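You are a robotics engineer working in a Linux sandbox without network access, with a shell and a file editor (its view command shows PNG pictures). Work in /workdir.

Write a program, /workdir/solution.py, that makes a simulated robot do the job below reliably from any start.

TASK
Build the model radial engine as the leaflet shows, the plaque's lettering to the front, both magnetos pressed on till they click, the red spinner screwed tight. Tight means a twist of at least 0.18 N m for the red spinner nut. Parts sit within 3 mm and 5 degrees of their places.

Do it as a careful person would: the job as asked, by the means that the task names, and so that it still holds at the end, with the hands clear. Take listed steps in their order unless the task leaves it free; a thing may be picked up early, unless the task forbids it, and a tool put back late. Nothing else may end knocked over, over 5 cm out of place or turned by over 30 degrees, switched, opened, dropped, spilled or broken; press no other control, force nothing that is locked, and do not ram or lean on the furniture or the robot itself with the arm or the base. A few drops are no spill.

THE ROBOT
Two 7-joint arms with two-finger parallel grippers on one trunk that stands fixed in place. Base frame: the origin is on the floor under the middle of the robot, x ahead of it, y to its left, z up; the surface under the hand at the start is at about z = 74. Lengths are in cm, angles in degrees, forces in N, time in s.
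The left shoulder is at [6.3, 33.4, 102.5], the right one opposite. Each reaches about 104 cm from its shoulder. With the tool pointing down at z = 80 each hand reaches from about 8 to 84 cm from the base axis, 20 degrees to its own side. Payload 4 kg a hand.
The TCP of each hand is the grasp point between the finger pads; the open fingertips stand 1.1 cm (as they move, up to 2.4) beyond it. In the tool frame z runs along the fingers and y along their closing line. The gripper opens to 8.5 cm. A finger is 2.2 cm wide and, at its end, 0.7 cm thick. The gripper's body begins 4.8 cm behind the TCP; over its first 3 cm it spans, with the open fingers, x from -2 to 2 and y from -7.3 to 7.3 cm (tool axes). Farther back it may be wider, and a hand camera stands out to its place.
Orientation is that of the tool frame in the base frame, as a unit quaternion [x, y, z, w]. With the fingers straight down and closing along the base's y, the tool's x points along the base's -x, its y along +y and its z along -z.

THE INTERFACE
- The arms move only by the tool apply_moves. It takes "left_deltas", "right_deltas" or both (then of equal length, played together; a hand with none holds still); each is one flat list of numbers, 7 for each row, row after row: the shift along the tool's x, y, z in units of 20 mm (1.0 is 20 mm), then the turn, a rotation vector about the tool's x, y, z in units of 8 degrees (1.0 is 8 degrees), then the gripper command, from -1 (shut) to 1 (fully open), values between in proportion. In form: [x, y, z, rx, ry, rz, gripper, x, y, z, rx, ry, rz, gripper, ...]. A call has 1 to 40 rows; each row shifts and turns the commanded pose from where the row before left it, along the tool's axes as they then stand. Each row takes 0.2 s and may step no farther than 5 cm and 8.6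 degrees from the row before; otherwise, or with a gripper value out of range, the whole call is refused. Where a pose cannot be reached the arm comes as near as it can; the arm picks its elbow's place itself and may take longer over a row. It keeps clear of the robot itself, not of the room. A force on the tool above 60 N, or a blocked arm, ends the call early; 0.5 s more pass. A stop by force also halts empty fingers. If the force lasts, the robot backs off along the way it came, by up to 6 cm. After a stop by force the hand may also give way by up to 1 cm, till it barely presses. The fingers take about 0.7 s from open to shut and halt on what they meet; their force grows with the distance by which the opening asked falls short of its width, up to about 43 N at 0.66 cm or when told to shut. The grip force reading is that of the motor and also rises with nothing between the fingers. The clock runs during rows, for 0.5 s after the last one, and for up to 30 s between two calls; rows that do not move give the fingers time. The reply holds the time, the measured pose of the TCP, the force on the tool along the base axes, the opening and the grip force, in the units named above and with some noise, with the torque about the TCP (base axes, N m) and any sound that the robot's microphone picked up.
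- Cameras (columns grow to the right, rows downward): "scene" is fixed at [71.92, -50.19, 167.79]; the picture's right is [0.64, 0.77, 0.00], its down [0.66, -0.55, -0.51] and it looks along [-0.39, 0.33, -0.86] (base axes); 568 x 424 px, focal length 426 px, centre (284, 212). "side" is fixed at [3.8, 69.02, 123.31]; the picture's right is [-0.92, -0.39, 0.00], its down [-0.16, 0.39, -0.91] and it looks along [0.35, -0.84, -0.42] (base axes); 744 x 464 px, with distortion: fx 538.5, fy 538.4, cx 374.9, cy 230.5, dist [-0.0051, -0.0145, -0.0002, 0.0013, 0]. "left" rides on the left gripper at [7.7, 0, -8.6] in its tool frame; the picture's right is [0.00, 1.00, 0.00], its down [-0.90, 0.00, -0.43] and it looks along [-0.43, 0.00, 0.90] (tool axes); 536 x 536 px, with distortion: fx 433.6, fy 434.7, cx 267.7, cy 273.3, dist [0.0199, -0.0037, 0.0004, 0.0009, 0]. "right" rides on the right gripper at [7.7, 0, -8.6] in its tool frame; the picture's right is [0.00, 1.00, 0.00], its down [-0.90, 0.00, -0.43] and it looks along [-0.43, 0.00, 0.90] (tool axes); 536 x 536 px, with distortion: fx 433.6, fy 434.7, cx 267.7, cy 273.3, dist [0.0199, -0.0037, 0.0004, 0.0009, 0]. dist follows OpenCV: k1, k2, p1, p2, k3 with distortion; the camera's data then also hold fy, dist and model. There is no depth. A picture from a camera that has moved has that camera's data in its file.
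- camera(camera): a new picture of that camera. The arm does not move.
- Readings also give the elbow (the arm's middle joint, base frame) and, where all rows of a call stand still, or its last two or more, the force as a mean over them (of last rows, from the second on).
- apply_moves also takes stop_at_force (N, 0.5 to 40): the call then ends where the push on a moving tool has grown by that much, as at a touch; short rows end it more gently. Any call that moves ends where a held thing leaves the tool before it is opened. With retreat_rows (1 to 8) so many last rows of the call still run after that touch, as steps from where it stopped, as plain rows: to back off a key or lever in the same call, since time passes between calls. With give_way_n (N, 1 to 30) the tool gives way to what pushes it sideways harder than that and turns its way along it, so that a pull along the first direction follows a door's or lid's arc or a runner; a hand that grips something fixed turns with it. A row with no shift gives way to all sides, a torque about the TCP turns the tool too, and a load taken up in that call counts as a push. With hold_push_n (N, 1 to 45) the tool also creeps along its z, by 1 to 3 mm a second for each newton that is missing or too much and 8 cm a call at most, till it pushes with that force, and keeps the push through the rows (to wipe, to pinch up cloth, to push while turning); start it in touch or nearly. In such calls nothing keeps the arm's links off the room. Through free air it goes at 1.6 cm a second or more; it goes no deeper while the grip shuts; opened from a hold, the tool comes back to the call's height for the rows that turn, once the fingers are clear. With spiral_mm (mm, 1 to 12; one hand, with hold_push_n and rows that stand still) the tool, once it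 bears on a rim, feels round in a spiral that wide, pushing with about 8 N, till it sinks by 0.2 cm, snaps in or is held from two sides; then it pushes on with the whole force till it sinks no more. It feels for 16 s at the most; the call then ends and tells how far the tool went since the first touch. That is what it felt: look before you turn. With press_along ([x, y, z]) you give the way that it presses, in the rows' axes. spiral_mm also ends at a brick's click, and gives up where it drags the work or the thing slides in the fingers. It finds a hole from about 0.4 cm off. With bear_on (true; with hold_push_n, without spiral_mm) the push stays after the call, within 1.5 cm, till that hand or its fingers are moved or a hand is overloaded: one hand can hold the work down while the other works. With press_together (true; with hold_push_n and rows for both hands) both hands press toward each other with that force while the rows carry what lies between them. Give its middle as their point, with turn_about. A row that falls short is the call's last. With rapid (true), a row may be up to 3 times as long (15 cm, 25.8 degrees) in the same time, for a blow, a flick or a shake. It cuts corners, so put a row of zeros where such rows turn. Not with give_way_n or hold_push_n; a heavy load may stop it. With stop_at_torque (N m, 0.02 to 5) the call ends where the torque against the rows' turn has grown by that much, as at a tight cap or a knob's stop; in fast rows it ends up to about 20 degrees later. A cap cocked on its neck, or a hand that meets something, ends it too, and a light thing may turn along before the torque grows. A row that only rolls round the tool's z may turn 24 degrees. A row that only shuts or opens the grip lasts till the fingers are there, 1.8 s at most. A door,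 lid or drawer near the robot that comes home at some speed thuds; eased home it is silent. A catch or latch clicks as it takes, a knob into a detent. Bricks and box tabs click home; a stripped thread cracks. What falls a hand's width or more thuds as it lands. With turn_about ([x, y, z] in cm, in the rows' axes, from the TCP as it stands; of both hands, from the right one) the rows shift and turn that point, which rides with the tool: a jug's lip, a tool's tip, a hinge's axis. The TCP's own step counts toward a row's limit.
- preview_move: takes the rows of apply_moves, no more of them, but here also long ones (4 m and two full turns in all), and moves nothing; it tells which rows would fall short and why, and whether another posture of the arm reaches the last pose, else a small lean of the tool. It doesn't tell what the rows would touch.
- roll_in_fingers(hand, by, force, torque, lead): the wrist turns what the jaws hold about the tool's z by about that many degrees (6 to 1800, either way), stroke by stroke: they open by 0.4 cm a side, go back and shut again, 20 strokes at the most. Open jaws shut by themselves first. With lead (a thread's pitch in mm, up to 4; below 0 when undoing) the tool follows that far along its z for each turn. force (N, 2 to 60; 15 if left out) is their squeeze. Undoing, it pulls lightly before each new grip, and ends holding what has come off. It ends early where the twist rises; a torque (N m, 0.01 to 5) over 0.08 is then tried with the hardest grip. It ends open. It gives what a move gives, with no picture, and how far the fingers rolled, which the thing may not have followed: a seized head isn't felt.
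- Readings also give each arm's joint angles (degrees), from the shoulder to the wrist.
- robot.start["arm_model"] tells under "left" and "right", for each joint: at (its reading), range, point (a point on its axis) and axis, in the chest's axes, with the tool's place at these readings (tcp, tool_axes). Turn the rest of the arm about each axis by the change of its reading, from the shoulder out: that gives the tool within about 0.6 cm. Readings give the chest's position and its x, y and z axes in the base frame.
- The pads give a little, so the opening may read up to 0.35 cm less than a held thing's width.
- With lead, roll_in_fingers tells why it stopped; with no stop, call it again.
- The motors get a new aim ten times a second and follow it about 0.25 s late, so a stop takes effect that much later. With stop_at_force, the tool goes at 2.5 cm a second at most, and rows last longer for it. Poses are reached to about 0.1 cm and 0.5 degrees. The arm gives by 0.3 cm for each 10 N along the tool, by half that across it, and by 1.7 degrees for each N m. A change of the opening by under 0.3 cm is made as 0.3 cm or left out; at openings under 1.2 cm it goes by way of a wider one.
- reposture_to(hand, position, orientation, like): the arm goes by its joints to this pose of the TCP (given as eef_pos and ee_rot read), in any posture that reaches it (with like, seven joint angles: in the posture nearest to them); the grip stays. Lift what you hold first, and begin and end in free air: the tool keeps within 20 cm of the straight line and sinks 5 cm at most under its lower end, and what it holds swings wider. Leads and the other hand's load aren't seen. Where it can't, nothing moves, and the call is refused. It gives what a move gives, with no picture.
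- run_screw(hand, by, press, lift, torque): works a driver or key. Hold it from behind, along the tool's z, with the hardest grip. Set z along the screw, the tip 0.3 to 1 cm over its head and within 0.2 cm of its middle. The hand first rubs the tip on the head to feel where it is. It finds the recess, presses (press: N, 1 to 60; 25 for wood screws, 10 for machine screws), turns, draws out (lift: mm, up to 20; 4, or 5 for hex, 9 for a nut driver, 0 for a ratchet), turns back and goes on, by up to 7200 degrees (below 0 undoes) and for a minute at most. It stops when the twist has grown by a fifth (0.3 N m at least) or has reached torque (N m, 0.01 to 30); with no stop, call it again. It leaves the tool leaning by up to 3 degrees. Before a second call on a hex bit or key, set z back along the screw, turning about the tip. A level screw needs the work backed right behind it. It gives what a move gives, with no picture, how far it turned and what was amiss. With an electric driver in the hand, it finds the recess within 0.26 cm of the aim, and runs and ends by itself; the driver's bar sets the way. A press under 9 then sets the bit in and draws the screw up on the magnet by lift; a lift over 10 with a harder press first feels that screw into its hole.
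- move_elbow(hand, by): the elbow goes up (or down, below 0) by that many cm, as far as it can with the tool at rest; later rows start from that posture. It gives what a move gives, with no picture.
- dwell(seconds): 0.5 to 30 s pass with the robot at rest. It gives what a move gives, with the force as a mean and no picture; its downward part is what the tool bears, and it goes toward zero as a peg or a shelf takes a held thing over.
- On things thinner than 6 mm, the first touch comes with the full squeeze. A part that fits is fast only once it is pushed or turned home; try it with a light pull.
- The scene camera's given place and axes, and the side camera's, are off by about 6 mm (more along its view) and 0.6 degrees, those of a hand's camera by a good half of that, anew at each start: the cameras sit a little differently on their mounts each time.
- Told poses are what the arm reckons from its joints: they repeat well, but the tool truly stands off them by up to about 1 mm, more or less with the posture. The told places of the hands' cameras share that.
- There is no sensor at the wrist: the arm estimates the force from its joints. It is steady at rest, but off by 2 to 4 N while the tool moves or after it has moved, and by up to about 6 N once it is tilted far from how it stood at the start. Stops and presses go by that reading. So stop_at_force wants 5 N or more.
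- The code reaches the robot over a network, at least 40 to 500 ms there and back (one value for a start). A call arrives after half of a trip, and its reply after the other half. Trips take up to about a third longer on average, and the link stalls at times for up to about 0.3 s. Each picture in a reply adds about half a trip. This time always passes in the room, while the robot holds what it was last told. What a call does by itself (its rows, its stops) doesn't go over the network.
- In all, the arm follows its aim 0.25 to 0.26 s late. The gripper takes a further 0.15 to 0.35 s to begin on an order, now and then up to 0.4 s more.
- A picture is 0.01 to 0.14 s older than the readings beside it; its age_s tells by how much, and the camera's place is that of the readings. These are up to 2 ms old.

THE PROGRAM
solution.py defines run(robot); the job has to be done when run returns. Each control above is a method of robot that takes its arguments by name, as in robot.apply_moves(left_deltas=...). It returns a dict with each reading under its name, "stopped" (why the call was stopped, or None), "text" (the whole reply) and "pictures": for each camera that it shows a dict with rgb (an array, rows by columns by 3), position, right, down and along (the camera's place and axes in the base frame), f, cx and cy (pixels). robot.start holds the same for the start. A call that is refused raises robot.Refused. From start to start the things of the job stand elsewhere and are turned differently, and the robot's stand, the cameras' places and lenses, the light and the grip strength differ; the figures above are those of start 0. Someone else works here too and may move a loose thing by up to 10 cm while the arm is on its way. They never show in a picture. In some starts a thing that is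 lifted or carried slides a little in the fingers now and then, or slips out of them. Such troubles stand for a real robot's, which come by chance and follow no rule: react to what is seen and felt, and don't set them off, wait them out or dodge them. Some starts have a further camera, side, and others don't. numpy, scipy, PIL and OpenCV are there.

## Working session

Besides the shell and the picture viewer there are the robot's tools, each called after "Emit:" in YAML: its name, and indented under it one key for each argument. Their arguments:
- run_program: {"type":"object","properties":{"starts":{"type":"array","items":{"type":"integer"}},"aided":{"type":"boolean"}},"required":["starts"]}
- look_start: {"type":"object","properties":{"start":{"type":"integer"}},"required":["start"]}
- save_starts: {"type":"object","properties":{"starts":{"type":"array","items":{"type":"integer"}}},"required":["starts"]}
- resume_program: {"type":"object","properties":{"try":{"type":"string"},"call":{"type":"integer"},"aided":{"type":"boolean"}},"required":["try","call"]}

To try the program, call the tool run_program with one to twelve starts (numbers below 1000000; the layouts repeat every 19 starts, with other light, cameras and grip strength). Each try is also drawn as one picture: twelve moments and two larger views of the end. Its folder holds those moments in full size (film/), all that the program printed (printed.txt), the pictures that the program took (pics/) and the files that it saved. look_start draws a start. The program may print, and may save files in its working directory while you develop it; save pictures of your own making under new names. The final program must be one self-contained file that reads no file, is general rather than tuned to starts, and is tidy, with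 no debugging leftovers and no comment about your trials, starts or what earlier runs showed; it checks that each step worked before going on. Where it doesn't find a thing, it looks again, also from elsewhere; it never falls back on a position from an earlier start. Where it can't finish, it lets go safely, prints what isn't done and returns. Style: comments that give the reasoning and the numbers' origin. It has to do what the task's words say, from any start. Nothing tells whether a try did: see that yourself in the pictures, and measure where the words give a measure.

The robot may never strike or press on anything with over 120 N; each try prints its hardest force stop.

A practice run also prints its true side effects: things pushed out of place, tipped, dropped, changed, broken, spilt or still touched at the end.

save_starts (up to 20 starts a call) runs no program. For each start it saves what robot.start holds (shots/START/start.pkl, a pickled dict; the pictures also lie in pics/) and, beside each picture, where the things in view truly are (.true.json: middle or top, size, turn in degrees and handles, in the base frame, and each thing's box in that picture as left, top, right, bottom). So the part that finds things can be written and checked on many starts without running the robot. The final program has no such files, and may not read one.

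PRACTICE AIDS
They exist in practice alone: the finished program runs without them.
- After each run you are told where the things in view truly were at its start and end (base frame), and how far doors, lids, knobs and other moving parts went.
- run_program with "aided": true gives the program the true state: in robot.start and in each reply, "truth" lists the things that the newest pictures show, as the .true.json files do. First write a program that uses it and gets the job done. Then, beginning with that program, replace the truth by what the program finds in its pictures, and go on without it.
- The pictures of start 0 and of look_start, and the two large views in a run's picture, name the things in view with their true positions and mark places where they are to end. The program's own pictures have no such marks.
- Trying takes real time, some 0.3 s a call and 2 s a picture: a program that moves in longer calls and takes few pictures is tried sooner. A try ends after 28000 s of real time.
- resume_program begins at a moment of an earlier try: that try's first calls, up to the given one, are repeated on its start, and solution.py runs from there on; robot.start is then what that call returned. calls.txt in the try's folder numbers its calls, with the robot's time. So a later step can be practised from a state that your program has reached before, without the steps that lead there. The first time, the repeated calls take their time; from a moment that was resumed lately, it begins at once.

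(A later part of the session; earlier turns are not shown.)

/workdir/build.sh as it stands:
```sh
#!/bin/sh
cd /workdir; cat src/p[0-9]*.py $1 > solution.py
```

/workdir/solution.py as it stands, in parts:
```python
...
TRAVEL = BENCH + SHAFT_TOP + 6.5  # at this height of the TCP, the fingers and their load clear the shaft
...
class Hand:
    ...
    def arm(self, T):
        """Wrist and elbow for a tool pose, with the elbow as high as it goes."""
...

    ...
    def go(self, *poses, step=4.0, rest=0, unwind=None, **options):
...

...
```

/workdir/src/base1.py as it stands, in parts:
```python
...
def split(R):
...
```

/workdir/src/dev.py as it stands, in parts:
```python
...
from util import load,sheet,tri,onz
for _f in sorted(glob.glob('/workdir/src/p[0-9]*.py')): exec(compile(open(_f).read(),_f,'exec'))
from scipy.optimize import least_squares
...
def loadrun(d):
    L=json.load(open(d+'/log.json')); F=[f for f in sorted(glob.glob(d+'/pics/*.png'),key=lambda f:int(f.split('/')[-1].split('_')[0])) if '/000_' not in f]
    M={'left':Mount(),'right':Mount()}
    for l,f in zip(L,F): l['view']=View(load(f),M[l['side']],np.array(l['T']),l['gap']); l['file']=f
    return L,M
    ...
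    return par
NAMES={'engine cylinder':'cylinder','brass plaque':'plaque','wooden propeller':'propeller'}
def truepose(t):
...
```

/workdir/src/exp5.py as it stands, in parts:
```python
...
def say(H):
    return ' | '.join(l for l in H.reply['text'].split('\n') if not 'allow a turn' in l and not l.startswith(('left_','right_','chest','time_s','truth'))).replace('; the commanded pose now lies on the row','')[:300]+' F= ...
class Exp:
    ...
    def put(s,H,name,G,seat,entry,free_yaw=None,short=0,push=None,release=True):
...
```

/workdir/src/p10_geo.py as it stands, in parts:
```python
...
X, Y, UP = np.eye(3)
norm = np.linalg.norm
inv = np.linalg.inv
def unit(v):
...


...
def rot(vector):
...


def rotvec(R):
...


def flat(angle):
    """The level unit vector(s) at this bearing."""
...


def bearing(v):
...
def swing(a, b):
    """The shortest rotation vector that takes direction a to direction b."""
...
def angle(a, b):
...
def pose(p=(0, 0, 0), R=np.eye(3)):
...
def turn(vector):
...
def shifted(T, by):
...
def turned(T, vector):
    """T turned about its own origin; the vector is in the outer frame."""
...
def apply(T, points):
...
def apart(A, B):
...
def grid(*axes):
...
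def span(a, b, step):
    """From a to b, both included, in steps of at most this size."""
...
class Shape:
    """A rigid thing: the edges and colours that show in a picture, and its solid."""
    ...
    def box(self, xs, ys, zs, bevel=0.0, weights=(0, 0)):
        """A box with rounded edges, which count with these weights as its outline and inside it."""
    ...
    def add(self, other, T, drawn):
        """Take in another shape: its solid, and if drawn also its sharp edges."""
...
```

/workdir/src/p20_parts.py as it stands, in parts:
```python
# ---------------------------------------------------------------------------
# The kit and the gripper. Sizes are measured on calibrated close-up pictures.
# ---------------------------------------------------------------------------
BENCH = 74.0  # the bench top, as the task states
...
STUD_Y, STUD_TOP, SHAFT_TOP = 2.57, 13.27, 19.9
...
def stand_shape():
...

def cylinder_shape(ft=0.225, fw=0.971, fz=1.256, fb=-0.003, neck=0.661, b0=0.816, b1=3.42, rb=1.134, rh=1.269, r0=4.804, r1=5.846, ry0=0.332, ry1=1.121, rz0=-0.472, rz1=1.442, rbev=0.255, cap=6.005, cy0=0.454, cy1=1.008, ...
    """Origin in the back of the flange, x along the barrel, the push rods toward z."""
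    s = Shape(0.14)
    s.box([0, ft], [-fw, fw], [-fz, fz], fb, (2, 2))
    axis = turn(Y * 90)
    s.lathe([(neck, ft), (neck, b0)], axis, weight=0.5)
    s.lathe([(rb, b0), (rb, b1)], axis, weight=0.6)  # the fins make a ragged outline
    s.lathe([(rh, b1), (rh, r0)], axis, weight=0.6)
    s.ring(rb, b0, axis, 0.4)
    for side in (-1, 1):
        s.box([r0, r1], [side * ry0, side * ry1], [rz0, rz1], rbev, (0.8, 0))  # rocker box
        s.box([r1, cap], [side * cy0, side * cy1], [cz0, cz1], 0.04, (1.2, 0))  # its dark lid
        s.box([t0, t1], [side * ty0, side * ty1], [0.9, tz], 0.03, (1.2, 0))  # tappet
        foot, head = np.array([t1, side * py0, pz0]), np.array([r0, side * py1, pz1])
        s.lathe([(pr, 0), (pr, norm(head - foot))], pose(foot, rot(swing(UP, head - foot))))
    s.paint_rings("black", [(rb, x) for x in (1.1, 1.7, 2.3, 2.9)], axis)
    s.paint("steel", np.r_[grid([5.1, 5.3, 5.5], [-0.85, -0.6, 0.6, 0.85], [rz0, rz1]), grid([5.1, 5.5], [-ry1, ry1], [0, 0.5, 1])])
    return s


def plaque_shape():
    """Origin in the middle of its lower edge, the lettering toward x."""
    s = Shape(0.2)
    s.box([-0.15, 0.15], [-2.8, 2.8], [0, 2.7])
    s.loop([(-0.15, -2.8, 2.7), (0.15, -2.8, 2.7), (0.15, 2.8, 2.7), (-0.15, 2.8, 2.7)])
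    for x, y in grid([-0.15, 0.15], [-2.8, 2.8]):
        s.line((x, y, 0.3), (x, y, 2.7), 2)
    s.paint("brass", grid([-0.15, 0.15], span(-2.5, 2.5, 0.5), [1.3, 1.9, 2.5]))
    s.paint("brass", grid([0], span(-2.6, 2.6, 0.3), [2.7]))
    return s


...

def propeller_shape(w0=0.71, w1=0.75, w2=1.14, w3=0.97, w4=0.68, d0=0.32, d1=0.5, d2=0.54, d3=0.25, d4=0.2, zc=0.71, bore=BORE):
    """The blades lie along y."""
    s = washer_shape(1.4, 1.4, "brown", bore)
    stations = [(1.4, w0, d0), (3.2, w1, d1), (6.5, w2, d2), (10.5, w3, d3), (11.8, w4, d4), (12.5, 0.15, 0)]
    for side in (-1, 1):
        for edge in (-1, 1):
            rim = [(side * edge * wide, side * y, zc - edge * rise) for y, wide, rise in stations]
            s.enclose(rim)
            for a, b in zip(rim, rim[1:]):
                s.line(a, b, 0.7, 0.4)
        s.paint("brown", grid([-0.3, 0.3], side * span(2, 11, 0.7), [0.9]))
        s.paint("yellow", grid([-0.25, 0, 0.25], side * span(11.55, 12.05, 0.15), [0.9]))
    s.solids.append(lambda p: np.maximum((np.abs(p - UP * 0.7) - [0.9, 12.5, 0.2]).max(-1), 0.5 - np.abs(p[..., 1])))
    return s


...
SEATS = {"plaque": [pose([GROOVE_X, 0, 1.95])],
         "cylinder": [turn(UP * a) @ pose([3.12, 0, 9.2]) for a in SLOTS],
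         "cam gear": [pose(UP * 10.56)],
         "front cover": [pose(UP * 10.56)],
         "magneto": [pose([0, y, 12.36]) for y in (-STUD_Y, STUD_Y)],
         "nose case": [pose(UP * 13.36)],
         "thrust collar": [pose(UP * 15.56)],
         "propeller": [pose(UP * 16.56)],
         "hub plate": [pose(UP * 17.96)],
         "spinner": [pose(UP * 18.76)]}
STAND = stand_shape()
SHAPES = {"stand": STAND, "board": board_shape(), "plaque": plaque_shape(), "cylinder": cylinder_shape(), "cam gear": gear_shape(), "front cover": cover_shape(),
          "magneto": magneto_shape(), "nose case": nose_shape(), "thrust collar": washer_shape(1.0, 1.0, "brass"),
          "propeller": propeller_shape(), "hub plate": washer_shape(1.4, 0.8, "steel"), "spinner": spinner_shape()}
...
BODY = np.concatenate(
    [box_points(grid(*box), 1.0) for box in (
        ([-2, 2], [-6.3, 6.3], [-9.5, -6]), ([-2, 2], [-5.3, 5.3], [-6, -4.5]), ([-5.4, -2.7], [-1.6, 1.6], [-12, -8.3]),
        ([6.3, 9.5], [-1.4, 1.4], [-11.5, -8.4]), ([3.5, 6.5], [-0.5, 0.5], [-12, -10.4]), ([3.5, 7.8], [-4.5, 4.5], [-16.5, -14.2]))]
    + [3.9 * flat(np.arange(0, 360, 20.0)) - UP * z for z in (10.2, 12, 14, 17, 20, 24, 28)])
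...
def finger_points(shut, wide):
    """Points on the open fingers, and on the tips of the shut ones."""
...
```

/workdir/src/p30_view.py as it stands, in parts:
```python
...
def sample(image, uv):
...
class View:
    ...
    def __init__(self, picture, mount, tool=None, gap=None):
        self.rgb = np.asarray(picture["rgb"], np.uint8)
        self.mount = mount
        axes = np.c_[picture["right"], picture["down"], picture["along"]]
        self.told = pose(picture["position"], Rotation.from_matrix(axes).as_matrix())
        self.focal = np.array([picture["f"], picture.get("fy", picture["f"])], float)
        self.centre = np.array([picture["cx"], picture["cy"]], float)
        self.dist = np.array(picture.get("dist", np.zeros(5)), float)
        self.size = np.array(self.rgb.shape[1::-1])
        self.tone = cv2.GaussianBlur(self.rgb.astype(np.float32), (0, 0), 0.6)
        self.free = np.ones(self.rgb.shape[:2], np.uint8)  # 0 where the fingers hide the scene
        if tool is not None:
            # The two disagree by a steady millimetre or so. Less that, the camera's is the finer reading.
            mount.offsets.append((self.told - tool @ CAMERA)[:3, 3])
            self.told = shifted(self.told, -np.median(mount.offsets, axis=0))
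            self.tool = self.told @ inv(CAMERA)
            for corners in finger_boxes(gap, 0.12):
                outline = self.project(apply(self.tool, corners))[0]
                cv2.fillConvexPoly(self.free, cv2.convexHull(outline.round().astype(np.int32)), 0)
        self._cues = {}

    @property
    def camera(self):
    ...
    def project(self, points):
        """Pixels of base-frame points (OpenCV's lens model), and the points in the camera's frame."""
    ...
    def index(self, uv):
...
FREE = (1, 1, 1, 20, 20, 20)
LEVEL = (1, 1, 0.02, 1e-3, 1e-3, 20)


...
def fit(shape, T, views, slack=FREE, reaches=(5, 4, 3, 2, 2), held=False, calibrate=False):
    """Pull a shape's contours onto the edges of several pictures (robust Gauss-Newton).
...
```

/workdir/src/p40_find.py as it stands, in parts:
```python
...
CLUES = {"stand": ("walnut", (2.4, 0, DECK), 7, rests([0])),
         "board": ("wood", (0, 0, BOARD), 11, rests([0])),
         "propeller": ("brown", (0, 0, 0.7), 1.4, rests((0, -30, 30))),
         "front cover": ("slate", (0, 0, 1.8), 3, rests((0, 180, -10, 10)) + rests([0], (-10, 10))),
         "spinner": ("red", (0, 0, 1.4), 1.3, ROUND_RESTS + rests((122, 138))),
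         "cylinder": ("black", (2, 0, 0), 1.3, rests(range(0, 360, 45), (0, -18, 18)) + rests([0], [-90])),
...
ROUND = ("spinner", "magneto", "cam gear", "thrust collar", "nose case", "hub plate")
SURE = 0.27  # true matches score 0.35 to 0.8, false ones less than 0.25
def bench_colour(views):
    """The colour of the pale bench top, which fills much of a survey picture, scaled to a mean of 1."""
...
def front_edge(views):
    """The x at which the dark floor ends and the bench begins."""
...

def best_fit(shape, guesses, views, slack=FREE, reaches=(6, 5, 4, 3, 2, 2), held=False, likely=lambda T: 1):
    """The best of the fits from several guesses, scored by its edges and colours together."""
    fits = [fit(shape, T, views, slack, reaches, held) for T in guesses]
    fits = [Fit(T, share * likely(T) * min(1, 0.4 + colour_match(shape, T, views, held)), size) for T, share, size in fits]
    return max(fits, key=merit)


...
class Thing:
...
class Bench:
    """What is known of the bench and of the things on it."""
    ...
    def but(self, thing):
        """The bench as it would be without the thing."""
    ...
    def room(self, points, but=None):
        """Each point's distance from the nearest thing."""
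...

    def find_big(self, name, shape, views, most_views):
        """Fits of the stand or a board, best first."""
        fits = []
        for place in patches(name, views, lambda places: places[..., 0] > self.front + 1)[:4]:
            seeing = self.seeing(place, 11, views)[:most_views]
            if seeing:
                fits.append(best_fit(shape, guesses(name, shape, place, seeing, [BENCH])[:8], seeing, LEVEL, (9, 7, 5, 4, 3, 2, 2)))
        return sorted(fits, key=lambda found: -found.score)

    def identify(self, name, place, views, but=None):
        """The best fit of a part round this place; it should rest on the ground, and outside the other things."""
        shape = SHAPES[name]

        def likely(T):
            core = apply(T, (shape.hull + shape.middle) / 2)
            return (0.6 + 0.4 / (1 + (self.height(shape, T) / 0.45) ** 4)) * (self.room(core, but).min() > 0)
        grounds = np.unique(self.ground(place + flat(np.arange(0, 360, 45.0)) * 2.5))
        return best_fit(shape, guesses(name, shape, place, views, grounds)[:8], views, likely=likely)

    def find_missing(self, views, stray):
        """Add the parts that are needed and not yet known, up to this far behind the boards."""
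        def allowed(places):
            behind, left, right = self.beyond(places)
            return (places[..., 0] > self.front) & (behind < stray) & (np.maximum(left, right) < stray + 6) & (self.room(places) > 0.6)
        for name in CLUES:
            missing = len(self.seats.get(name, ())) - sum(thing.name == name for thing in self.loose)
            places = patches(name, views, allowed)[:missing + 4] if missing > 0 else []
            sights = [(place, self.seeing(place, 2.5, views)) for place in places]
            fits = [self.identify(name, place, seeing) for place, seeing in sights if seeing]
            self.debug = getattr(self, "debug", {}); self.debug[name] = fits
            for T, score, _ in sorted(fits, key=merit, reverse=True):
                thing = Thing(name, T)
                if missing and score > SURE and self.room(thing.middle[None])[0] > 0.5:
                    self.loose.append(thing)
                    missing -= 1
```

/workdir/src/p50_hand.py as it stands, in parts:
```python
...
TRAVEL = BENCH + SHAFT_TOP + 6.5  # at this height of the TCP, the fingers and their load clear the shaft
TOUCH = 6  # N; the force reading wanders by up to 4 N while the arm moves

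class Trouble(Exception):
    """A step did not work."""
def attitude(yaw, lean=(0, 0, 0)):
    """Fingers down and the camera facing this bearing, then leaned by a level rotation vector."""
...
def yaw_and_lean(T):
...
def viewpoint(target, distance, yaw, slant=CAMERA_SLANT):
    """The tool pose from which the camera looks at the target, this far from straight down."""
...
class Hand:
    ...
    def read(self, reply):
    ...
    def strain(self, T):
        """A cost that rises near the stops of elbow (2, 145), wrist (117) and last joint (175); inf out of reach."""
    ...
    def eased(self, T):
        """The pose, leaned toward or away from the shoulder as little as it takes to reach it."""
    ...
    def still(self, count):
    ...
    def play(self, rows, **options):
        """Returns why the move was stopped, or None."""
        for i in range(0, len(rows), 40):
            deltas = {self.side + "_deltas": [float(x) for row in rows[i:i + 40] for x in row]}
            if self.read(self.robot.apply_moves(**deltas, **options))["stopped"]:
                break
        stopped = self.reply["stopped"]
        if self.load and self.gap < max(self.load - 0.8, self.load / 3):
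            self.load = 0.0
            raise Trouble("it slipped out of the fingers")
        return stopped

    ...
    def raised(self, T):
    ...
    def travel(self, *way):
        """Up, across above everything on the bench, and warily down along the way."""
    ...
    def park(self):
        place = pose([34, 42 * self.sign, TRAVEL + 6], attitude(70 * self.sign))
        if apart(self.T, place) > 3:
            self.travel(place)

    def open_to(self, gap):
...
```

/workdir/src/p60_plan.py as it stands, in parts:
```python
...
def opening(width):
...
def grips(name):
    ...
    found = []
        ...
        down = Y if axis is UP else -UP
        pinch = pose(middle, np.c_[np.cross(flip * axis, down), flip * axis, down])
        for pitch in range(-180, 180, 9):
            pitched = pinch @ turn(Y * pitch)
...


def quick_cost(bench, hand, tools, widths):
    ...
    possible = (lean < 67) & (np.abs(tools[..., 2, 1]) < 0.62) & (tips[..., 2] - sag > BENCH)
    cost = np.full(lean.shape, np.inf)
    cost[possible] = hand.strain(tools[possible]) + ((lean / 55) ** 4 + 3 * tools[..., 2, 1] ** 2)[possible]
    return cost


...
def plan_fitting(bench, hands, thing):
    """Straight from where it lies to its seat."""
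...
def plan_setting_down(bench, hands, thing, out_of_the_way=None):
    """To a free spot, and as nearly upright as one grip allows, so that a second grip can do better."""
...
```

```bash
cd /workdir; cat > src/p70_job.py <<'E'


# ---------------------------------------------------------------------------
# The job
# ---------------------------------------------------------------------------

# How far above its seat a part first meets the engine; the others meet it at the shaft's tip.
ENTRIES = {"plaque": 0.7, "cylinder": 2.6, "magneto": 0.9}
THREAD_PITCH = 1.25  # mm, that of the 8 mm shaft
TIGHT = 0.3  # N m: well over the 0.18 asked for, and under the 0.45 at which the pads slip on the spinner


def nudges(name):
    """Where to feel for an opening that a part has missed, in its seat's frame. Openings take it from 0.15 cm off."""
    if name == "cylinder":
        return np.array([(0, 0, 0)] * 2 + [(x, y, 0) for x, y in ((0.15, 0), (-0.15, 0), (0.3, 0), (-0.3, 0), (0, 0.25), (0, -0.25))])
    step = 0.1 if name == "plaque" else 0.14
    return np.r_[np.zeros((2, 3)), step * flat(np.array([0, 180, 60, 240, 120, 300])), 2 * step * flat(np.arange(0, 360, 36))]


def levelled(name, T):
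    """The same pose of a round part with its x level, and of a plain washer with its higher face as the top."""
    if name in ("thrust collar", "hub plate") and T[2, 2] < 0:
        T = T @ turn(X * 180)
    return T @ turn(UP * (bearing(T[2]) - 90)) if name in ROUND else T


def lettering(T, side, views):
    """How strongly one face of the plaque is patterned, in the view that sees it best; None if none does."""
    face = apply(T, grid([0.15 * side], span(-2, 2, 0.04), span(1.0, 2.2, 0.1))).reshape(101, -1, 3)
    facing, view = max(((unit(view.camera[:3, 3] - T[:3, 3]) @ T[:3, 0] * side, view) for view in views), key=lambda pair: pair[0])
    if facing < 0.2:
        return None
    grey = sample(view.tone, view.project(face)[0]).mean(-1)
    return np.std(grey / ndimage.uniform_filter1d(grey + 1, 15, axis=0))


class Job:
    def __init__(self, robot):
        self.robot = robot
        self.hands = [Hand(robot, side) for side in ("left", "right")]
        self.hand = self.hands[0]  # the one at work; the other is parked
        self.bench = None
        self.carried = None  # the part in the fingers, with its pose in the tool's frame
        self.last_seen = None  # where a part was when it went missing

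    def use(self, hand):
        if hand is not self.hand:
            self.hand.park()
            self.hand = hand

    def nearest_hand(self, place):
        return min(self.hands, key=lambda hand: norm(hand.shoulder - place))

    # ----- Looking

    def look_at(self, place, distance, count=2):
        """Pictures from a quarter turn apart round a place, from farther off if the hand needs that for room."""
        hand, body = self.hand, np.r_[BODY, finger_points(8.5, 8.5)]
        twists = np.arange(count) * 90.0
        twists += np.clip(hand.sign * hand.joints[6] - twists.mean(), -145, 145 - twists[-1])
        twists = sorted(twists, reverse=bool(hand.sign * hand.joints[6] > twists.mean()))

        def tool(twist):
            return hand.eased(viewpoint(place, distance, bearing(place - hand.shoulder) + 180 - twist))
        while min(self.bench.stand.distance(apply(tool(twist), body) + UP * up).min()
                  for twist in span(twists[0], twists[-1], 15) for up in (0, 4, 8)) < 1.5:
            distance += 2.5
        views = []
        for twist in twists:
            (hand.go if views else hand.travel)(tool(twist))
            views.append(self.picture())
        return views

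    def picture(self):
        """A picture from the hand at work. What it carries is measured in it, and then masked."""
        view = self.hand.picture()
        if self.carried:
            self.measure_carried(view)
            view.mask(apply(view.tool @ self.carried.T, self.carried.shape.hull), 4)
        return view

    def measure_carried(self, view):
        """One picture tells a part's distance poorly, so the known pose stands unless the part has clearly slid."""
        shape, T = self.carried.shape, self.carried.T
        twists = (0, -7, 7) if self.carried.name == "front cover" else [0]
        stayed = best_fit(shape, [T @ turn(UP * a) for a in twists], [view], (0.015, 0.015, 0.015, 0.4, 0.4, 0.4), (4, 3, 2, 2), held=True)
        guesses = [shifted(stayed.T, (x, 0, z)) for x, z in grid(*[(-0.4, 0, 0.4)] * 2)]
        guesses += [pose(UP * 1.8) @ turn(Y * a) @ pose(-UP * 1.8) @ T for a in (-12, 12)]  # swung about the pinch
        slid = best_fit(shape, guesses, [view], (0.5, 0.05, 0.5, 2, 5, 3), (9, 7, 5, 4, 3, 2, 2), held=True)
        found = slid if slid.score > 1.15 * stayed.score else stayed
        if found.score > 0.7 * SURE:
            self.carried.T = found.T

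    def sweep(self, hand):
        """Pictures from 43 cm up of the hand's half of the bench."""
        self.use(hand)
        views = []
        for x, y, slant in ((34, 39, 5), (60, 39, 22), (60, 12, 22), (34, 12, 5)):
            target = np.array([x, y * hand.sign, BENCH + 1])
            yaw = bearing(target - hand.shoulder) + 30 * hand.sign
            hand.travel(hand.eased(viewpoint(target, 43 / np.cos(np.radians(slant)), yaw, slant)))
            views.append(self.picture())
        return views

    def find_stand(self, views=None):
        """Roughly, from these pictures or from new ones."""
        stand, hand = self.bench.stand, self.hand
        for attempt in range(4):
            if views is None and attempt < 3 and stand.T is not None:
                yaw = bearing(stand.T[:3, 3] - hand.shoulder) + hand.sign * (40 + 60 * attempt)
                hand.travel(hand.eased(viewpoint(stand.T[:3, 3] - flat(yaw) * 8 * bool(self.carried), 48, yaw, 15)))
                views = [self.picture()]
            elif views is None:
                views = [view for other in ([hand] if self.carried else self.hands) for view in self.sweep(other)]
                self.use(hand)
            fits, views = self.bench.find_big("stand", stand.shape, views, 1), None
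            if fits and fits[0].score > 0.7 * SURE:
                stand.T = fits[0].T
                return
        raise Trouble("the stand is not to be seen")

    def calibrate(self, hand):
        """Fit the stand and the camera's mount together to four pictures from all round."""
        self.use(hand)
        stand = self.bench.stand
        for _ in range(4):
            views, top = [], apply(stand.T, UP * 11)
            for around, slant, distance, aside in ((30, 30, 25, 4), (130, 15, 24, -4), (215, 0, 23, 4), (300, 25, 25, -4)):
                yaw = bearing(top - hand.shoulder) + hand.sign * around
                hand.travel(hand.eased(viewpoint(top + aside * flat(yaw + 90), distance, yaw, slant)))
                views.append(self.picture())
            hand.mount.error = np.eye(4)
            found = fit(STAND, stand.T, views, (1, 1, 0.03, 1e-3, 1e-3, 5), (14, 12, 10, 8, 8, 6, 6, 5, 4, 3, 3, 2, 2), calibrate=True)
            if min(fit(STAND, found.T, [view], FIXED, [2]).score for view in views) > SURE:
                stand.T = found.T
                return
            hand.mount.error = np.eye(4)
            self.find_stand()
        raise Trouble("the %s camera could not be calibrated" % hand.side)

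    def survey(self):
        """Find the stand, calibrate both cameras on it, then find the boards and the parts."""
        left, right = self.hands
        right.park()
        views = self.sweep(left) + self.sweep(right)
        for hand in self.hands:
            hand.mount.white = bench_colour([view for view in views if view.mount is hand.mount])
        self.bench = bench = Bench(front_edge(views))
        self.find_stand(views)
        self.calibrate(right)
        self.calibrate(left)
        for found in bench.find_big("board", SHAPES["board"], views, 3):
            if found.score > SURE and all(apart(found.T, board.T) > 20 for board in bench.boards):
                bench.boards.append(Thing("board", found.T))
        if not bench.boards:
            raise Trouble("the kit is not to be seen")
        for board in sorted(bench.boards, key=lambda board: board.T[1, 3]):
            self.use(self.nearest_hand(board.middle))
            views += self.look_at(board.middle, 33, 4)
        bench.find_missing(views, 2)
        bench.fixtures = [Thing("rails", thing.T, RAILS) for thing in bench.loose if thing.name == "plaque"]

    def hunt(self, name):
        """Look for a part that is not where it was: nearby, over the boards and the stand, then everywhere."""
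        bench = self.bench
        places = [self.last_seen] * (self.last_seen is not None) + [thing.T[:3, 3] for thing in [bench.stand, *bench.boards]]
        views = []
        for place in sorted(places, key=lambda place: norm(place - places[0])) + [None]:
            if place is None:
                views += [view for hand in self.hands for view in self.sweep(hand)]
            else:
                self.use(self.nearest_hand(place))
                views += self.look_at(np.array([*place[:2], BENCH]), 36, 4)
            bench.find_missing(views, 2 if place is not None else 15)
            if any(thing.name == name for thing in bench.loose):
                return
        raise Trouble("it is not to be seen")

    def lose(self, thing):
        self.bench.loose.remove(thing)
        self.last_seen = thing.middle
        raise Trouble("it is no longer where it was")

    def examine(self, thing):
        """Measure a part and its neighbours from close by."""
        bench = self.bench
        self.hand.command = 1.0
        views = self.look_at(thing.middle, 19, 4 if thing.name == "plaque" else 2)
        found = bench.identify(thing.name, apply(thing.T, CLUES[thing.name][1]), views, thing)
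        if found.score < SURE:
            self.lose(thing)
        thing.T = levelled(thing.name, found.T)
        if thing.tilt < 14:
            upright = best_fit(thing.shape, [turned(thing.T, swing(thing.T[:3, 2], UP))], views, (1, 1, 0.3, 1e-3, 1e-3, 20))
            if upright.score > 0.93 * found.score:
                thing.T = upright.T
        if thing.name == "plaque":
            front, back = (lettering(thing.T, side, views) or PLAIN for side in (1, -1))
            thing.T = thing.T @ turn(UP * 180 * (back > front))
        for other in bench.loose:
            seeing = bench.seeing(other.middle, 2, views)
            if other is not thing and len(seeing) > 1:
                found = best_fit(other.shape, [other.T], seeing)
                if found.score > 1.3 * SURE:
                    other.T = found.T
        return views

    def measure_stand(self, views):
        """Tells whether the stand is still about where it was."""
        stand = self.bench.stand
        found = fit(stand.shape, stand.T, views, (1, 1, 0.02, 1e-3, 1e-3, 5), (9, 6, 4, 3, 2, 2))
        if found.score > 0.8 * SURE:
            stand.T = found.T
        return found.score > 0.8 * SURE

    # ----- Handling

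    def plan(self, things):
        """Fit one of the things; failing that, put one of them, or a thing that hems it in, somewhere handier."""
        bench, hands = self.bench, self.hands
        plans = itertools.chain(
            (plan_fitting(bench, hands, thing) for thing in things),
            (plan_setting_down(bench, hands, thing) for thing in things),
            (plan_setting_down(bench, hands, other, thing) for thing in things for other in bench.loose
             if other is not thing and other.distance(apply(thing.T, thing.shape.hull)).min() < 3))
        return next(filter(None, plans), None)

    def pick(self, plan, views):
        hand, thing = self.hand, plan.thing

        def tool():
            return thing.T @ plan.spin @ inv(plan.held)
        hand.open_to(opening(plan.width))
        hand.travel(shifted(tool(), UP * 3 + plan.aside), shifted(tool(), UP * 3))
        # It may have been moved while the hand was on its way.
        view = self.picture()
        if fit(thing.shape, thing.T, [view], (0.1, 0.1, 0.02, 1, 1, 2)).score < 0.6 * SURE:
            self.lose(thing)
        thing.T = fit(thing.shape, thing.T, [view, view] + views, (0.1, 0.1, 0.005, 0.1, 0.1, 2)).T
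        if hand.feel(shifted(tool(), UP * 2.7), tool(), step=0.4) and apart(hand.T, tool()) > 0.25:
            raise Trouble("a finger landed on something")
        held = inv(hand.T) @ thing.T @ plan.spin
        held[1, 3] = plan.held[1, 3]  # the pads centre it
        hand.command = -1.0
        hand.play(hand.still(4))
        if abs(hand.gap - plan.width) > min(0.4, plan.width / 2):
            raise Trouble("the fingers shut to %.1f cm" % hand.gap)
        hand.load = hand.gap
        self.bench.loose.remove(thing)
        self.carried, self.last_seen = Thing(thing.name, held), thing.middle
        hand.go(shifted(hand.T, UP * 3), shifted(hand.T, UP * 3 + plan.aside), step=1)

    def let_go(self, rise):
        hand = self.hand
        hand.open_to(opening(hand.gap))
        self.carried = None
        hand.go(shifted(hand.T, UP * rise), step=1)

    def set_down(self, goal):
        hand, part = self.hand, self.carried
        hand.travel(shifted(goal, UP * 3) @ inv(part.T))
        self.picture()
        hand.feel(shifted(goal, -UP * 0.1) @ inv(part.T), step=0.3)
        self.bench.loose.append(Thing(part.name, hand.T @ part.T))
        self.let_go(3)

    def bring(self, plan):
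        """Carry the part over the stand and measure both. Returns the goal in the stand's frame."""
        hand, stand = self.hand, self.bench.stand
        goal = inv(stand.T) @ plan.goal
        yaw = yaw_and_lean(plan.goal @ inv(self.carried.T))[0]
        # From here the camera is nearly over the shaft, and the fingers hide little of the stand.
        hand.travel(hand.eased(pose([*(stand.T[:3, 3] + 4.5 * flat(yaw))[:2], TRAVEL], attitude(yaw))))
        view = self.picture()
        return (goal, view) if self.measure_stand([view]) else None

    def insert(self, goal, overview):
        """Lower the carried part onto its seat, feeling for the opening. Tells whether the stand stayed put."""
        hand, part, stand = self.hand, self.carried, self.bench.stand
        entry = ENTRIES.get(part.name, SHAFT_TOP - goal[2, 3])
        # The cover is hollow: the shaft meets its bore 1.5 cm above its foot.
        inside = max(entry - 0.7 - 1.5 * (part.name == "front cover"), -0.1)

        def tool(height, nudge=np.zeros(3), twist=0):
            return stand.T @ goal @ pose(nudge + UP * height, rot(UP * twist)) @ inv(part.T)

        def height():
            return (hand.T @ part.T)[2, 3] - (stand.T @ goal)[2, 3]
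        hand.travel(tool(entry + 1.2))
        for nudge in nudges(part.name):
            view = self.picture()
            if not self.measure_stand([view, overview]):
                return False
            hand.go(tool(height(), nudge), tool(entry + 0.3, nudge))
            touched = hand.feel(tool(inside, nudge), step=0.08)
            if part.name == "cylinder" and not touched:
                self.picture()  # caught on the rim, it may swing in the fingers before the arm feels it
            if height() < entry - 0.4:
                break
            hand.go(shifted(hand.T, UP * 1.2))
        else:
            raise Trouble("it does not go in")
        if part.name == "spinner":
            return True
        for twist in (0, 0, 2.5, -2.5, 5, -5) if part.name == "front cover" else (0, 0, 0):
            if twist:  # its holes have missed the studs
                hand.go(tool(height() + 0.2, nudge), tool(height() + 0.2, nudge, twist))
            hand.feel(tool(-0.15, nudge, twist), step=0.25, force=TOUCH + 2)
            if height() < 0.2:
                return True
        raise Trouble("it sticks %.1f cm above its seat" % height())

    def press_home(self):
        """A magneto snaps onto its stud; push fits take up to 24 N."""
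        for force in (14, 26):
            if not self.hand.heard:
                self.hand.play(self.hand.still(10), hold_push_n=force)
        if not self.hand.heard:
            raise Trouble("it does not click")

    def screw(self, seat):
        """Run the spinner down its thread until the wrist feels the full twist, and see that it is home."""
        hand, shape, stand = self.hand, self.carried.shape, self.bench.stand
        grip, level = hand.T, (hand.T @ self.carried.T)[2, 3]
        above = level - (stand.T @ seat)[2, 3]
        self.carried, hand.load = None, 0.0
        for _ in range(8):
            reply = hand.read(self.robot.roll_in_fingers(hand=hand.side, by=720, force=15, lead=THREAD_PITCH, torque=TIGHT))
            hand.command = hand.gap / 4.25 - 1
            view = self.picture()
            guesses = [stand.T @ seat @ pose(UP * z) for z in (above, max(above - 0.25, 0))]
            found = best_fit(shape, guesses, [view], (0.02, 0.02, 0.5, 0.01, 0.01, 0.01), (4, 3, 2, 2))
            above = found.T[2, 3] - (stand.T @ seat)[2, 3]
            if "rose to the torque" in reply["text"]:
                break
            hand.go(shifted(grip, UP * (found.T[2, 3] - level)))
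        hand.go(shifted(hand.T, UP * 4), step=1)
        if above > 0.25 or "rose to the torque" not in reply["text"]:
            raise Trouble("it is not tight")

    def fit_on(self, plan):
        bench, part = self.bench, self.carried
        self.hand.heard = ""
        for _ in range(4):
            brought = self.bring(plan)
            if brought and self.insert(*brought):
                break
            self.find_stand()
            plan = plan._replace(goal=None)
            raise Trouble("the stand has moved")
        if part.name == "magneto":
            self.press_home()
        if part.name == "spinner":
            self.screw(plan.seat)
        else:
            self.let_go(3)
        self.check_seated(part, plan.seat)
        bench.seats[part.name] = [seat for seat in bench.seats[part.name] if seat is not plan.seat]
        bench.stand.shape.add(part.shape, plan.seat, drawn=part.name not in ("cylinder", "propeller"))

    def check_seated(self, part, seat):
        view = self.picture()
        found = best_fit(part.shape, [self.bench.stand.T @ seat], [view], (0.3, 0.3, 0.02, 1, 1, 5))

    def step(self, name):
        """One move toward fitting a part of this kind."""
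        bench = self.bench
        things = sorted((thing for thing in bench.loose[::-1] if thing.name == name), key=lambda thing: thing.tilt // 40)
        if not things:
            return self.hunt(name)
        plan = self.plan(things)
        thing = plan.thing if plan else things[0]
        self.use(plan.hand if plan else self.nearest_hand(thing.middle))
        views = self.examine(thing)
        plan = self.plan([thing] if thing.name == name else things)
        if not plan:
            raise Trouble("no way to grip it")
        if plan.hand is self.hand and plan.thing is thing:
            self.pick(plan, views)
            self.set_down(plan.goal) if plan.seat is None else self.fit_on(plan)

    def recover(self):
        hand = self.hand
        if self.carried and not hand.load:
            self.last_seen = hand.T[:3, 3]
        hand.open_to(opening(hand.gap))
        self.carried = None
        hand.go(hand.raised(hand.T))
        hand.open_to(8.5)

    def build(self):
        for name in SEATS:
            troubles = 0
            while self.bench.seats[name]:
                try:
                    self.step(name)
                except Trouble as trouble:
                    print("%s: %s" % (name, trouble))
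                    troubles += 1
                    if troubles > 5:
                        return
                    self.recover()


def run(robot):
    job = Job(robot)
    job.survey()
    job.build()
    job.hand.park()
E
python3 - <<'E'
import glob
def sub(p,a,b):
    p='/workdir/src/'+p; p=glob.glob(p+'*')[0]; s=open(p).read(); assert s.count(a)==1,(p,a,s.count(a)); open(p,'w').write(s.replace(a,b))
sub('p30','''                outline = self.project(apply(self.tool, corners))[0]
                cv2.fillConvexPoly(self.free, cv2.convexHull(outline.round().astype(np.int32)), 0)
        self._cues = {}
''','''                self.mask(apply(self.tool, corners))
        self._cues = {}

    def mask(self, corners, border=1):
        """Leave out what lies behind these base-frame points."""
        outline = cv2.convexHull(self.project(corners)[0].round().astype(np.int32))
        cv2.fillConvexPoly(self.free, outline, 0)
        cv2.polylines(self.free, [outline], True, 0, 2 * border)
''')
sub('p30','LEVEL = (1, 1, 0.02, 1e-3, 1e-3, 20)','LEVEL = (1, 1, 0.02, 1e-3, 1e-3, 20)\nFIXED = (1e-4,) * 6')
sub('p40',"guesses(name, shape, place, views, grounds)[:8], views, likely=likely)","guesses(name, shape, place, views, grounds)[:10] + [but.T] * bool(but) if but else guesses(name, shape, place, views, grounds)[:10], views, likely=likely)")
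sub('p20','''def cylinder_shape''','''def rails_shape():
    """The two wooden strips between which the plaque stands at first."""
    s = Shape()
    s.box([-0.75, 0.75], [-1.9, 1.9], [0, 0.9])
    return s


def cylinder_shape''')
sub('p20','STAND = stand_shape()','STAND, RAILS = stand_shape(), rails_shape()')
sub('p20','[-6, -4.5]','[-6, -4.75]')
sub('p70','''def nudges''','''PLAIN = 0.04


def nudges''')
sub('p60','range(-180, 180, 9)','range(-180, 180, 6)')
sub('p60','''    cost[possible] = hand.strain(tools[possible]) + ((lean / 55) ** 4 + 3 * tools[..., 2, 1] ** 2)[possible]''','''    across = np.maximum(-hand.sign * tips[..., 1] - 3, 0)  # each hand keeps to its own side where it can
    cost[possible] = hand.strain(tools[possible]) + ((lean / 55) ** 4 + 3 * tools[..., 2, 1] ** 2 + 0.08 * across)[possible]''')
sub('p60','''    cost = np.full(lean.shape, np.inf)
''','''    for point in (tips, hand.arm(tools)[0]):
        possible &= norm(point[..., :2] - PARK[:2] * [1, -hand.sign], axis=-1) > 23  # room for the other, parked hand
    cost = np.full(lean.shape, np.inf)
''')
sub('p50','TOUCH = 6','PARK = np.array([31, 44, TRAVEL + 8])  # of the left hand; the right one\'s is opposite\nTOUCH = 6')
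sub('p50','pose([34, 42 * self.sign, TRAVEL + 6], attitude(70 * self.sign))','pose(PARK * [1, self.sign, 1], attitude(60 * self.sign))')
E
cat > src/log.py <<'E'


# ======== development logging (not part of the final program) ========
import json, pickle, time, os, sys, traceback
np.set_printoptions(precision=2, suppress=True, linewidth=200)
NAMES={'engine cylinder':'cylinder','brass plaque':'plaque','wooden propeller':'propeller'}
def d6(A,B):
    D=inv(A)@B; return np.r_[D[:3,3],rotvec(D)]
class Spy:
    def __init__(s,robot): s.r=robot; s.start=robot.start; s.Refused=robot.Refused; s.n=0; s.t=0; s.truth=None; s.f=open('trace.txt','w'); s.t0=time.time(); s.wait=0; s.pics=[]
    def say(s,*a): print('%d %.0fs'%(s.n,s.t),*a,file=s.f,flush=True)
    def __getattr__(s,name):
        def call(**k):
            t0=time.time()
            try: r=getattr(s.r,name)(**k)
            except s.Refused as e: s.say('REFUSED',name,e); raise
            s.wait+=time.time()-t0
            s.n+=1; s.t=r.get('time_s',s.t); s.truth=r.get('truth') or s.truth
            x=' | '.join(l for l in r['text'].split('\n') if l and not 'allow a turn' in l and not l.startswith(('left_','right_','chest','time_s','truth')))
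            if name!='camera' and (x or name!='apply_moves'): s.say('  <',name,x.replace('; the commanded pose now lies on the row\'s line, as far along as the tool got','').replace('the force on the tool changed by as much as was asked','force')[:260])
            return r
        return call
def watch(spy,job):
    G=globals(); say=spy.say
    def wrapfit(name):
        f=G[name]
        def g(shape,T,views,*a,**k):
            r=f(shape,T,views,*a,**k); who=sys._getframe(1).f_code.co_name
            if who in ('measure_carried','measure_stand','pick','check_seated','screw','calibrate','examine','seated') and not (who=='examine' and not a):
                T0=T if name=='fit' else T[0]
                say('   ',who,'%.2f/%d'%(r.score,r.size),np.r_[(r.T-T0)[:3,3],rotvec(r.T@inv(T0))] if who=='measure_carried' else d6(T0,r.T))
            return r
        G[name]=g
    wrapfit('fit'); wrapfit('best_fit')
    def after(cls,name,fn,before=None):
        f=getattr(cls,name)
        def g(self,*a,**k):
            if before: before(self,*a)
            r=f(self,*a,**k)
            if fn: fn(self,r,*a)
            return r
        setattr(cls,name,g)
    def pic(h,v):
        who=[sys._getframe(i).f_code.co_name for i in (3,4)]
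        spy.pics.append(dict(n=spy.n,tag=who[0]+'/'+who[1],side=h.side,T=h.T.tolist(),gap=h.gap,truth=spy.truth,carried=job.carried and (job.carried.name,job.carried.T.tolist()),
            stand=job.bench.stand.T.tolist() if job.bench and job.bench.stand.T is not None else None)); json.dump(spy.pics,open('log.json','w'))
        say('  pic',len(spy.pics)-1,who[0])
    after(Hand,'picture',pic)
    def feel(h,r,*p):
        who=sys._getframe(2).f_code.co_name
        if r or who!='travel': say('    feel',who,r,'left',(h.T-p[-1])[:3,3],'F',h.force,'gap',h.gap)
    after(Hand,'feel',feel)
    def trav(h,r,*p):
        if apart(h.T,p[-1])>.3 or norm(rotvec(inv(h.T)@p[-1]))>1.5: say('SHORT travel',d6(p[-1],h.T),h.joints)
    after(Hand,'travel',trav)
    def th(t): return '%s %s tilt %d'%(t.name,t.middle,t.tilt)
    def plan(j,p,things):
        if not p: return say('NO PLAN',[th(t) for t in things])
        a=p.thing.T@p.spin@inv(p.held); b=p.goal@inv(p.held)
        say(' plan',th(p.thing),'%s c%.1f w%.1f lean %d>%d'%(p.hand.side,p.cost,p.width,np.sign(a[2,0])*angle(a[:3,2],-UP),np.sign(b[2,0])*angle(b[:3,2],-UP)),'held',p.held[:3,3],'aside' if norm(p.aside) else '',
            'RELAY '+th(Thing(p.thing.name,p.goal)) if p.seat is None else 'seat %s'%p.seat[:2,3])
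    after(Job,'plan',plan)
    def ident(b,r,name,place,views,but=None):
        if but: say('    identify %.2f/%d'%(r.score,r.size),apply(r.T,but.shape.middle)-but.middle,'tilt %d'%angle(r.T[:3,2],UP),'h %.2f'%b.height(but.shape,r.T))
    after(Bench,'identify',ident)
    def miss(b,r,*a): say(' found',' ; '.join(n+' '+' '.join('%.2f'%f.score for f in sorted(v,key=merit,reverse=True)[:len(b.seats[n])+1]) for n,v in b.debug.items() if v))
    after(Bench,'find_missing',miss)
    after(Bench,'find_big',lambda b,r,name,*a:say(' big',name,['%.2f %s'%(f.score,f.T[:2,3]) for f in r]))
    after(Job,'calibrate',lambda j,r,h:say(' mount',h.side,d6(np.eye(4),h.mount.error),j.bench.stand.T[:3,3]))
    f=G['lettering']; G['lettering']=lambda *a:(say('    lettering',f(*a)),f(*a))[1]
    def save(j,name):
        b=j.bench; say('STEP',name,'real %d wait %d'%(time.time()-spy.t0,spy.wait))
        pickle.dump(dict(n=spy.n,front=b.front,stand=b.stand.T,boards=[t.T for t in b.boards],fix=[t.T for t in b.fixtures],loose=[(t.name,t.T) for t in b.loose],
            seats={n:[i for i,s in enumerate(SEATS[n]) if any(s is x for x in v)] for n,v in b.seats.items()},hand=j.hands.index(j.hand),last=j.last_seen,
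            mounts=[(h.mount.error,h.mount.offsets,h.mount.white,h.command) for h in j.hands]),open('state_%d.pkl'%spy.n,'wb'))
    after(Job,'step',None,save)
def restore(job,st):
    job.bench=b=Bench(st['front']); b.stand.T=st['stand']; b.boards=[Thing('board',T) for T in st['boards']]; b.fixtures=[Thing('rails',T,RAILS) for T in st['fix']]
    b.loose=[Thing(*t) for t in st['loose']]; job.hand=job.hands[st['hand']]; job.last_seen=st['last']
    for h,m in zip(job.hands,st['mounts']): h.mount.error,h.mount.offsets,h.mount.white,h.command=m
    for n in SEATS:
        b.seats[n]=[SEATS[n][i] for i in st['seats'][n]]
        for i,s in enumerate(SEATS[n]):
            if i not in st['seats'][n]: b.stand.shape.add(SHAPES[n],s,n not in ('cylinder','propeller'))
RESUME=None
_run=run
def run(robot):
    spy=Spy(robot); init=Job.__init__
    def start(job,r):
        init(job,r); watch(spy,job)
        if RESUME:
            st=pickle.loads(RESUME); restore(job,st); spy.n=st['n']; job.survey=lambda:None
    Job.__init__=start
    import builtins
    globals()['print']=lambda *a,**k:(builtins.print(*a,**k) if k else (builtins.print(spy.n,*a),spy.say('PRINT',*a)))
    try: _run(spy)
    except Exception: print(traceback.format_exc()[-900:])
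    print('real %d wait %d'%(time.time()-spy.t0,spy.wait))
E
./build.sh src/log.py; python3 -c "import solution"
```

```text
(no output)
```

Emit:
run_program:
  starts: [19,39,40]
  aided: true

```text
start 19: the program ran to its end; ended at 914 s after 394 calls; force stops 0; side effects: none; picture: runs/016_start19/film.png
truly, at the start (base frame, cm): engine stand middle [37.4, -11.4, 83.9], turned 109.0 degrees; engine cylinder middle [29.0, 15.3, 76.3], turned -19.0 degrees; engine cylinder middle [25.9, 8.6, 76.2], turned -30.0 degrees; engine cylinder middle [26.8, 2.5, 76.2], turned -4.0 degrees; engine cylinder middle [38.0, 21.7, 76.3], turned 2.0 degrees; engine cylinder middle [44.3, 10.3, 76.3], turned -81.0 degrees; engine cylinder middle [40.8, 28.8, 75.3], turned 4.0 degrees; engine cylinder middle [38.8, 11.5, 76.3], turned 64.0 degrees; brass plaque middle [47.5, 9.0, 76.2], turned -88.0 degrees; cam gear middle [45.0, -36.8, 75.6], turned 178.0 degrees; front cover middle [44.5, -28.8, 76.3], turned -94.0 degrees; nose case middle [43.4, -45.0, 76.0], turned -94.0 degrees; thrust collar middle [37.2, -39.1, 75.4], turned -121.0 degrees; wooden propeller middle [52.0, -36.8, 75.6], turned -94.0 degrees; hub plate middle [34.7, -45.1, 75.3], turned -174.0 degrees; magneto middle [36.2, -26.6, 76.0], turned 73.0 degrees
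truly, at the end (base frame, cm): engine stand middle [37.4, -11.4, 83.9], turned 109.0 degrees; engine cylinder middle [29.0, 15.3, 76.3], turned -19.0 degrees; engine cylinder middle [25.9, 8.6, 76.2], turned -30.0 degrees; engine cylinder middle [26.8, 2.5, 76.2], turned -4.0 degrees; engine cylinder middle [38.0, 21.7, 76.3], turned 2.0 degrees; engine cylinder middle [44.3, 10.3, 76.3], turned -81.0 degrees; engine cylinder middle [40.8, 28.8, 75.3], turned 4.0 degrees; engine cylinder middle [38.8, 11.5, 76.3], turned 64.0 degrees; brass plaque middle [47.5, 9.0, 76.2], turned -88.0 degrees; cam gear middle [45.0, -36.8, 75.6], turned 178.0 degrees; front cover middle [44.5, -28.8, 76.3], turned -94.0 degrees; nose case middle [43.4, -45.0, 76.0], turned -94.0 degrees; thrust collar middle [37.2, -39.1, 75.4], turned -121.0 degrees; wooden propeller middle [52.0, -36.8, 75.6], turned -94.0 degrees; hub plate middle [34.7, -45.1, 75.3], turned -174.0 degrees; magneto middle [36.2, -26.6, 76.0], turned 73.0 degrees
79 plaque: it is no longer where it was
143 plaque: it is not to be seen
207 plaque: it is not to be seen
269 plaque: it is not to be seen
331 plaque: it is not to be seen
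393 plaque: it is not to be seen
394 real 1239 wait 1046

start 39: the program ran to its end; ended at 748 s after 385 calls; force stops 0; side effects: none; picture: runs/016_start39/film.png
truly, at the start (base frame, cm): engine stand middle [41.1, -1.4, 83.9], turned 130.0 degrees; engine cylinder middle [33.7, 24.7, 76.3], turned -73.0 degrees; engine cylinder middle [26.6, 24.2, 76.2], turned -8.0 degrees; engine cylinder middle [25.6, 18.7, 76.2], turned 19.0 degrees; engine cylinder middle [33.6, 40.5, 75.3], turned -33.0 degrees; engine cylinder middle [40.6, 26.8, 76.3], turned 17.0 degrees; engine cylinder middle [25.6, 37.9, 76.1], turned -102.0 degrees; engine cylinder middle [34.3, 32.4, 76.3], turned -176.0 degrees; brass plaque middle [47.6, 19.5, 76.2], turned -90.0 degrees; cam gear middle [45.4, -30.8, 75.6], turned 90.0 degrees; front cover middle [43.8, -20.4, 76.3], turned -88.0 degrees; nose case middle [44.4, -36.7, 76.0], turned -88.0 degrees; thrust collar middle [31.6, -18.0, 75.4], turned 115.0 degrees; wooden propeller middle [52.1, -27.6, 75.6], turned -88.0 degrees; magneto middle [36.1, -19.6, 76.0], turned -88.0 degrees; magneto middle [36.3, -26.6, 76.0], turned -88.0 degrees
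truly, at the end (base frame, cm): engine stand middle [41.1, -1.4, 83.9], turned 130.0 degrees; engine cylinder middle [33.7, 24.7, 76.3], turned -73.0 degrees; engine cylinder middle [26.6, 24.2, 76.2], turned -8.0 degrees; engine cylinder middle [25.6, 18.7, 76.2], turned 19.0 degrees; engine cylinder middle [33.6, 40.5, 75.3], turned -33.0 degrees; engine cylinder middle [40.6, 26.8, 76.3], turned 17.0 degrees; engine cylinder middle [25.6, 37.9, 76.1], turned -102.0 degrees; engine cylinder middle [34.3, 32.4, 76.3], turned -176.0 degrees; brass plaque middle [47.6, 19.5, 76.2], turned -90.0 degrees; cam gear middle [45.4, -30.8, 75.6], turned 90.0 degrees; front cover middle [43.8, -20.4, 76.3], turned -88.0 degrees; nose case middle [44.4, -36.7, 76.0], turned -88.0 degrees; thrust collar middle [31.6, -18.0, 75.4], turned 115.0 degrees; wooden propeller middle [52.1, -27.6, 75.6], turned -88.0 degrees; hub plate middle [27.4, -27.6, 75.3], turned 81.0 degrees; magneto middle [36.1, -19.6, 76.0], turned -88.0 degrees
79 plaque: it is no longer where it was
140 plaque: it is not to be seen
201 plaque: it is not to be seen
262 plaque: it is not to be seen
323 plaque: it is not to be seen
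384 plaque: it is not to be seen
385 real 1114 wait 923

start 40: the program ran to its end; ended at 929 s after 394 calls; force stops 0; side effects: none; picture: runs/016_start40/film.png
truly, at the start (base frame, cm): engine stand middle [35.9, 9.0, 83.9], turned 101.0 degrees; engine cylinder middle [24.4, 47.1, 75.9], turned 174.0 degrees; engine cylinder middle [25.1, 27.3, 76.3], turned -74.0 degrees; engine cylinder middle [26.1, 40.0, 76.3], turned 131.0 degrees; engine cylinder middle [39.1, 39.7, 76.3], turned 157.0 degrees; engine cylinder middle [37.6, 45.6, 76.3], turned 0.0 degrees; engine cylinder middle [38.0, 25.5, 76.3], turned -46.0 degrees; engine cylinder middle [47.0, 39.0, 76.3], turned -122.0 degrees; brass plaque middle [47.2, 28.6, 76.2], turned -92.0 degrees; cam gear middle [43.7, -18.9, 75.6], turned -88.0 degrees; front cover middle [44.7, -7.3, 76.3], turned 37.0 degrees; nose case middle [44.0, -26.2, 76.0], turned -88.0 degrees; thrust collar middle [36.7, -12.6, 75.4], turned 100.0 degrees; wooden propeller middle [55.8, -20.1, 75.4], turned 89.0 degrees; hub plate middle [36.1, -22.8, 75.3], turned 41.0 degrees; magneto middle [35.7, -9.2, 76.0], turned -88.0 degrees
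truly, at the end (base frame, cm): engine stand middle [35.9, 9.0, 83.9], turned 101.0 degrees; engine cylinder middle [24.4, 47.1, 75.9], turned 174.0 degrees; engine cylinder middle [25.1, 27.3, 76.3], turned -74.0 degrees; engine cylinder middle [26.1, 40.0, 76.3], turned 131.0 degrees; engine cylinder middle [39.1, 39.7, 76.3], turned 157.0 degrees; engine cylinder middle [37.6, 45.6, 76.3], turned 0.0 degrees; engine cylinder middle [38.0, 25.5, 76.3], turned -46.0 degrees; engine cylinder middle [47.0, 39.0, 76.3], turned -122.0 degrees; brass plaque middle [47.2, 28.6, 76.2], turned -92.0 degrees; cam gear middle [43.7, -18.9, 75.6], turned -88.0 degrees; front cover middle [44.7, -7.3, 76.3], turned 37.0 degrees; nose case middle [44.0, -26.2, 76.0], turned -88.0 degrees; thrust collar middle [36.7, -12.6, 75.4], turned 100.0 degrees; wooden propeller middle [55.8, -20.1, 75.4], turned 89.0 degrees; hub plate middle [36.1, -22.8, 75.3], turned 41.0 degrees; magneto middle [35.7, -9.2, 76.0], turned -88.0 degrees
78 plaque: it is no longer where it was
141 plaque: it is not to be seen
204 plaque: it is not to be seen
267 plaque: it is not to be seen
330 plaque: it is not to be seen
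393 plaque: it is not to be seen
394 real 1390 wait 1074
```

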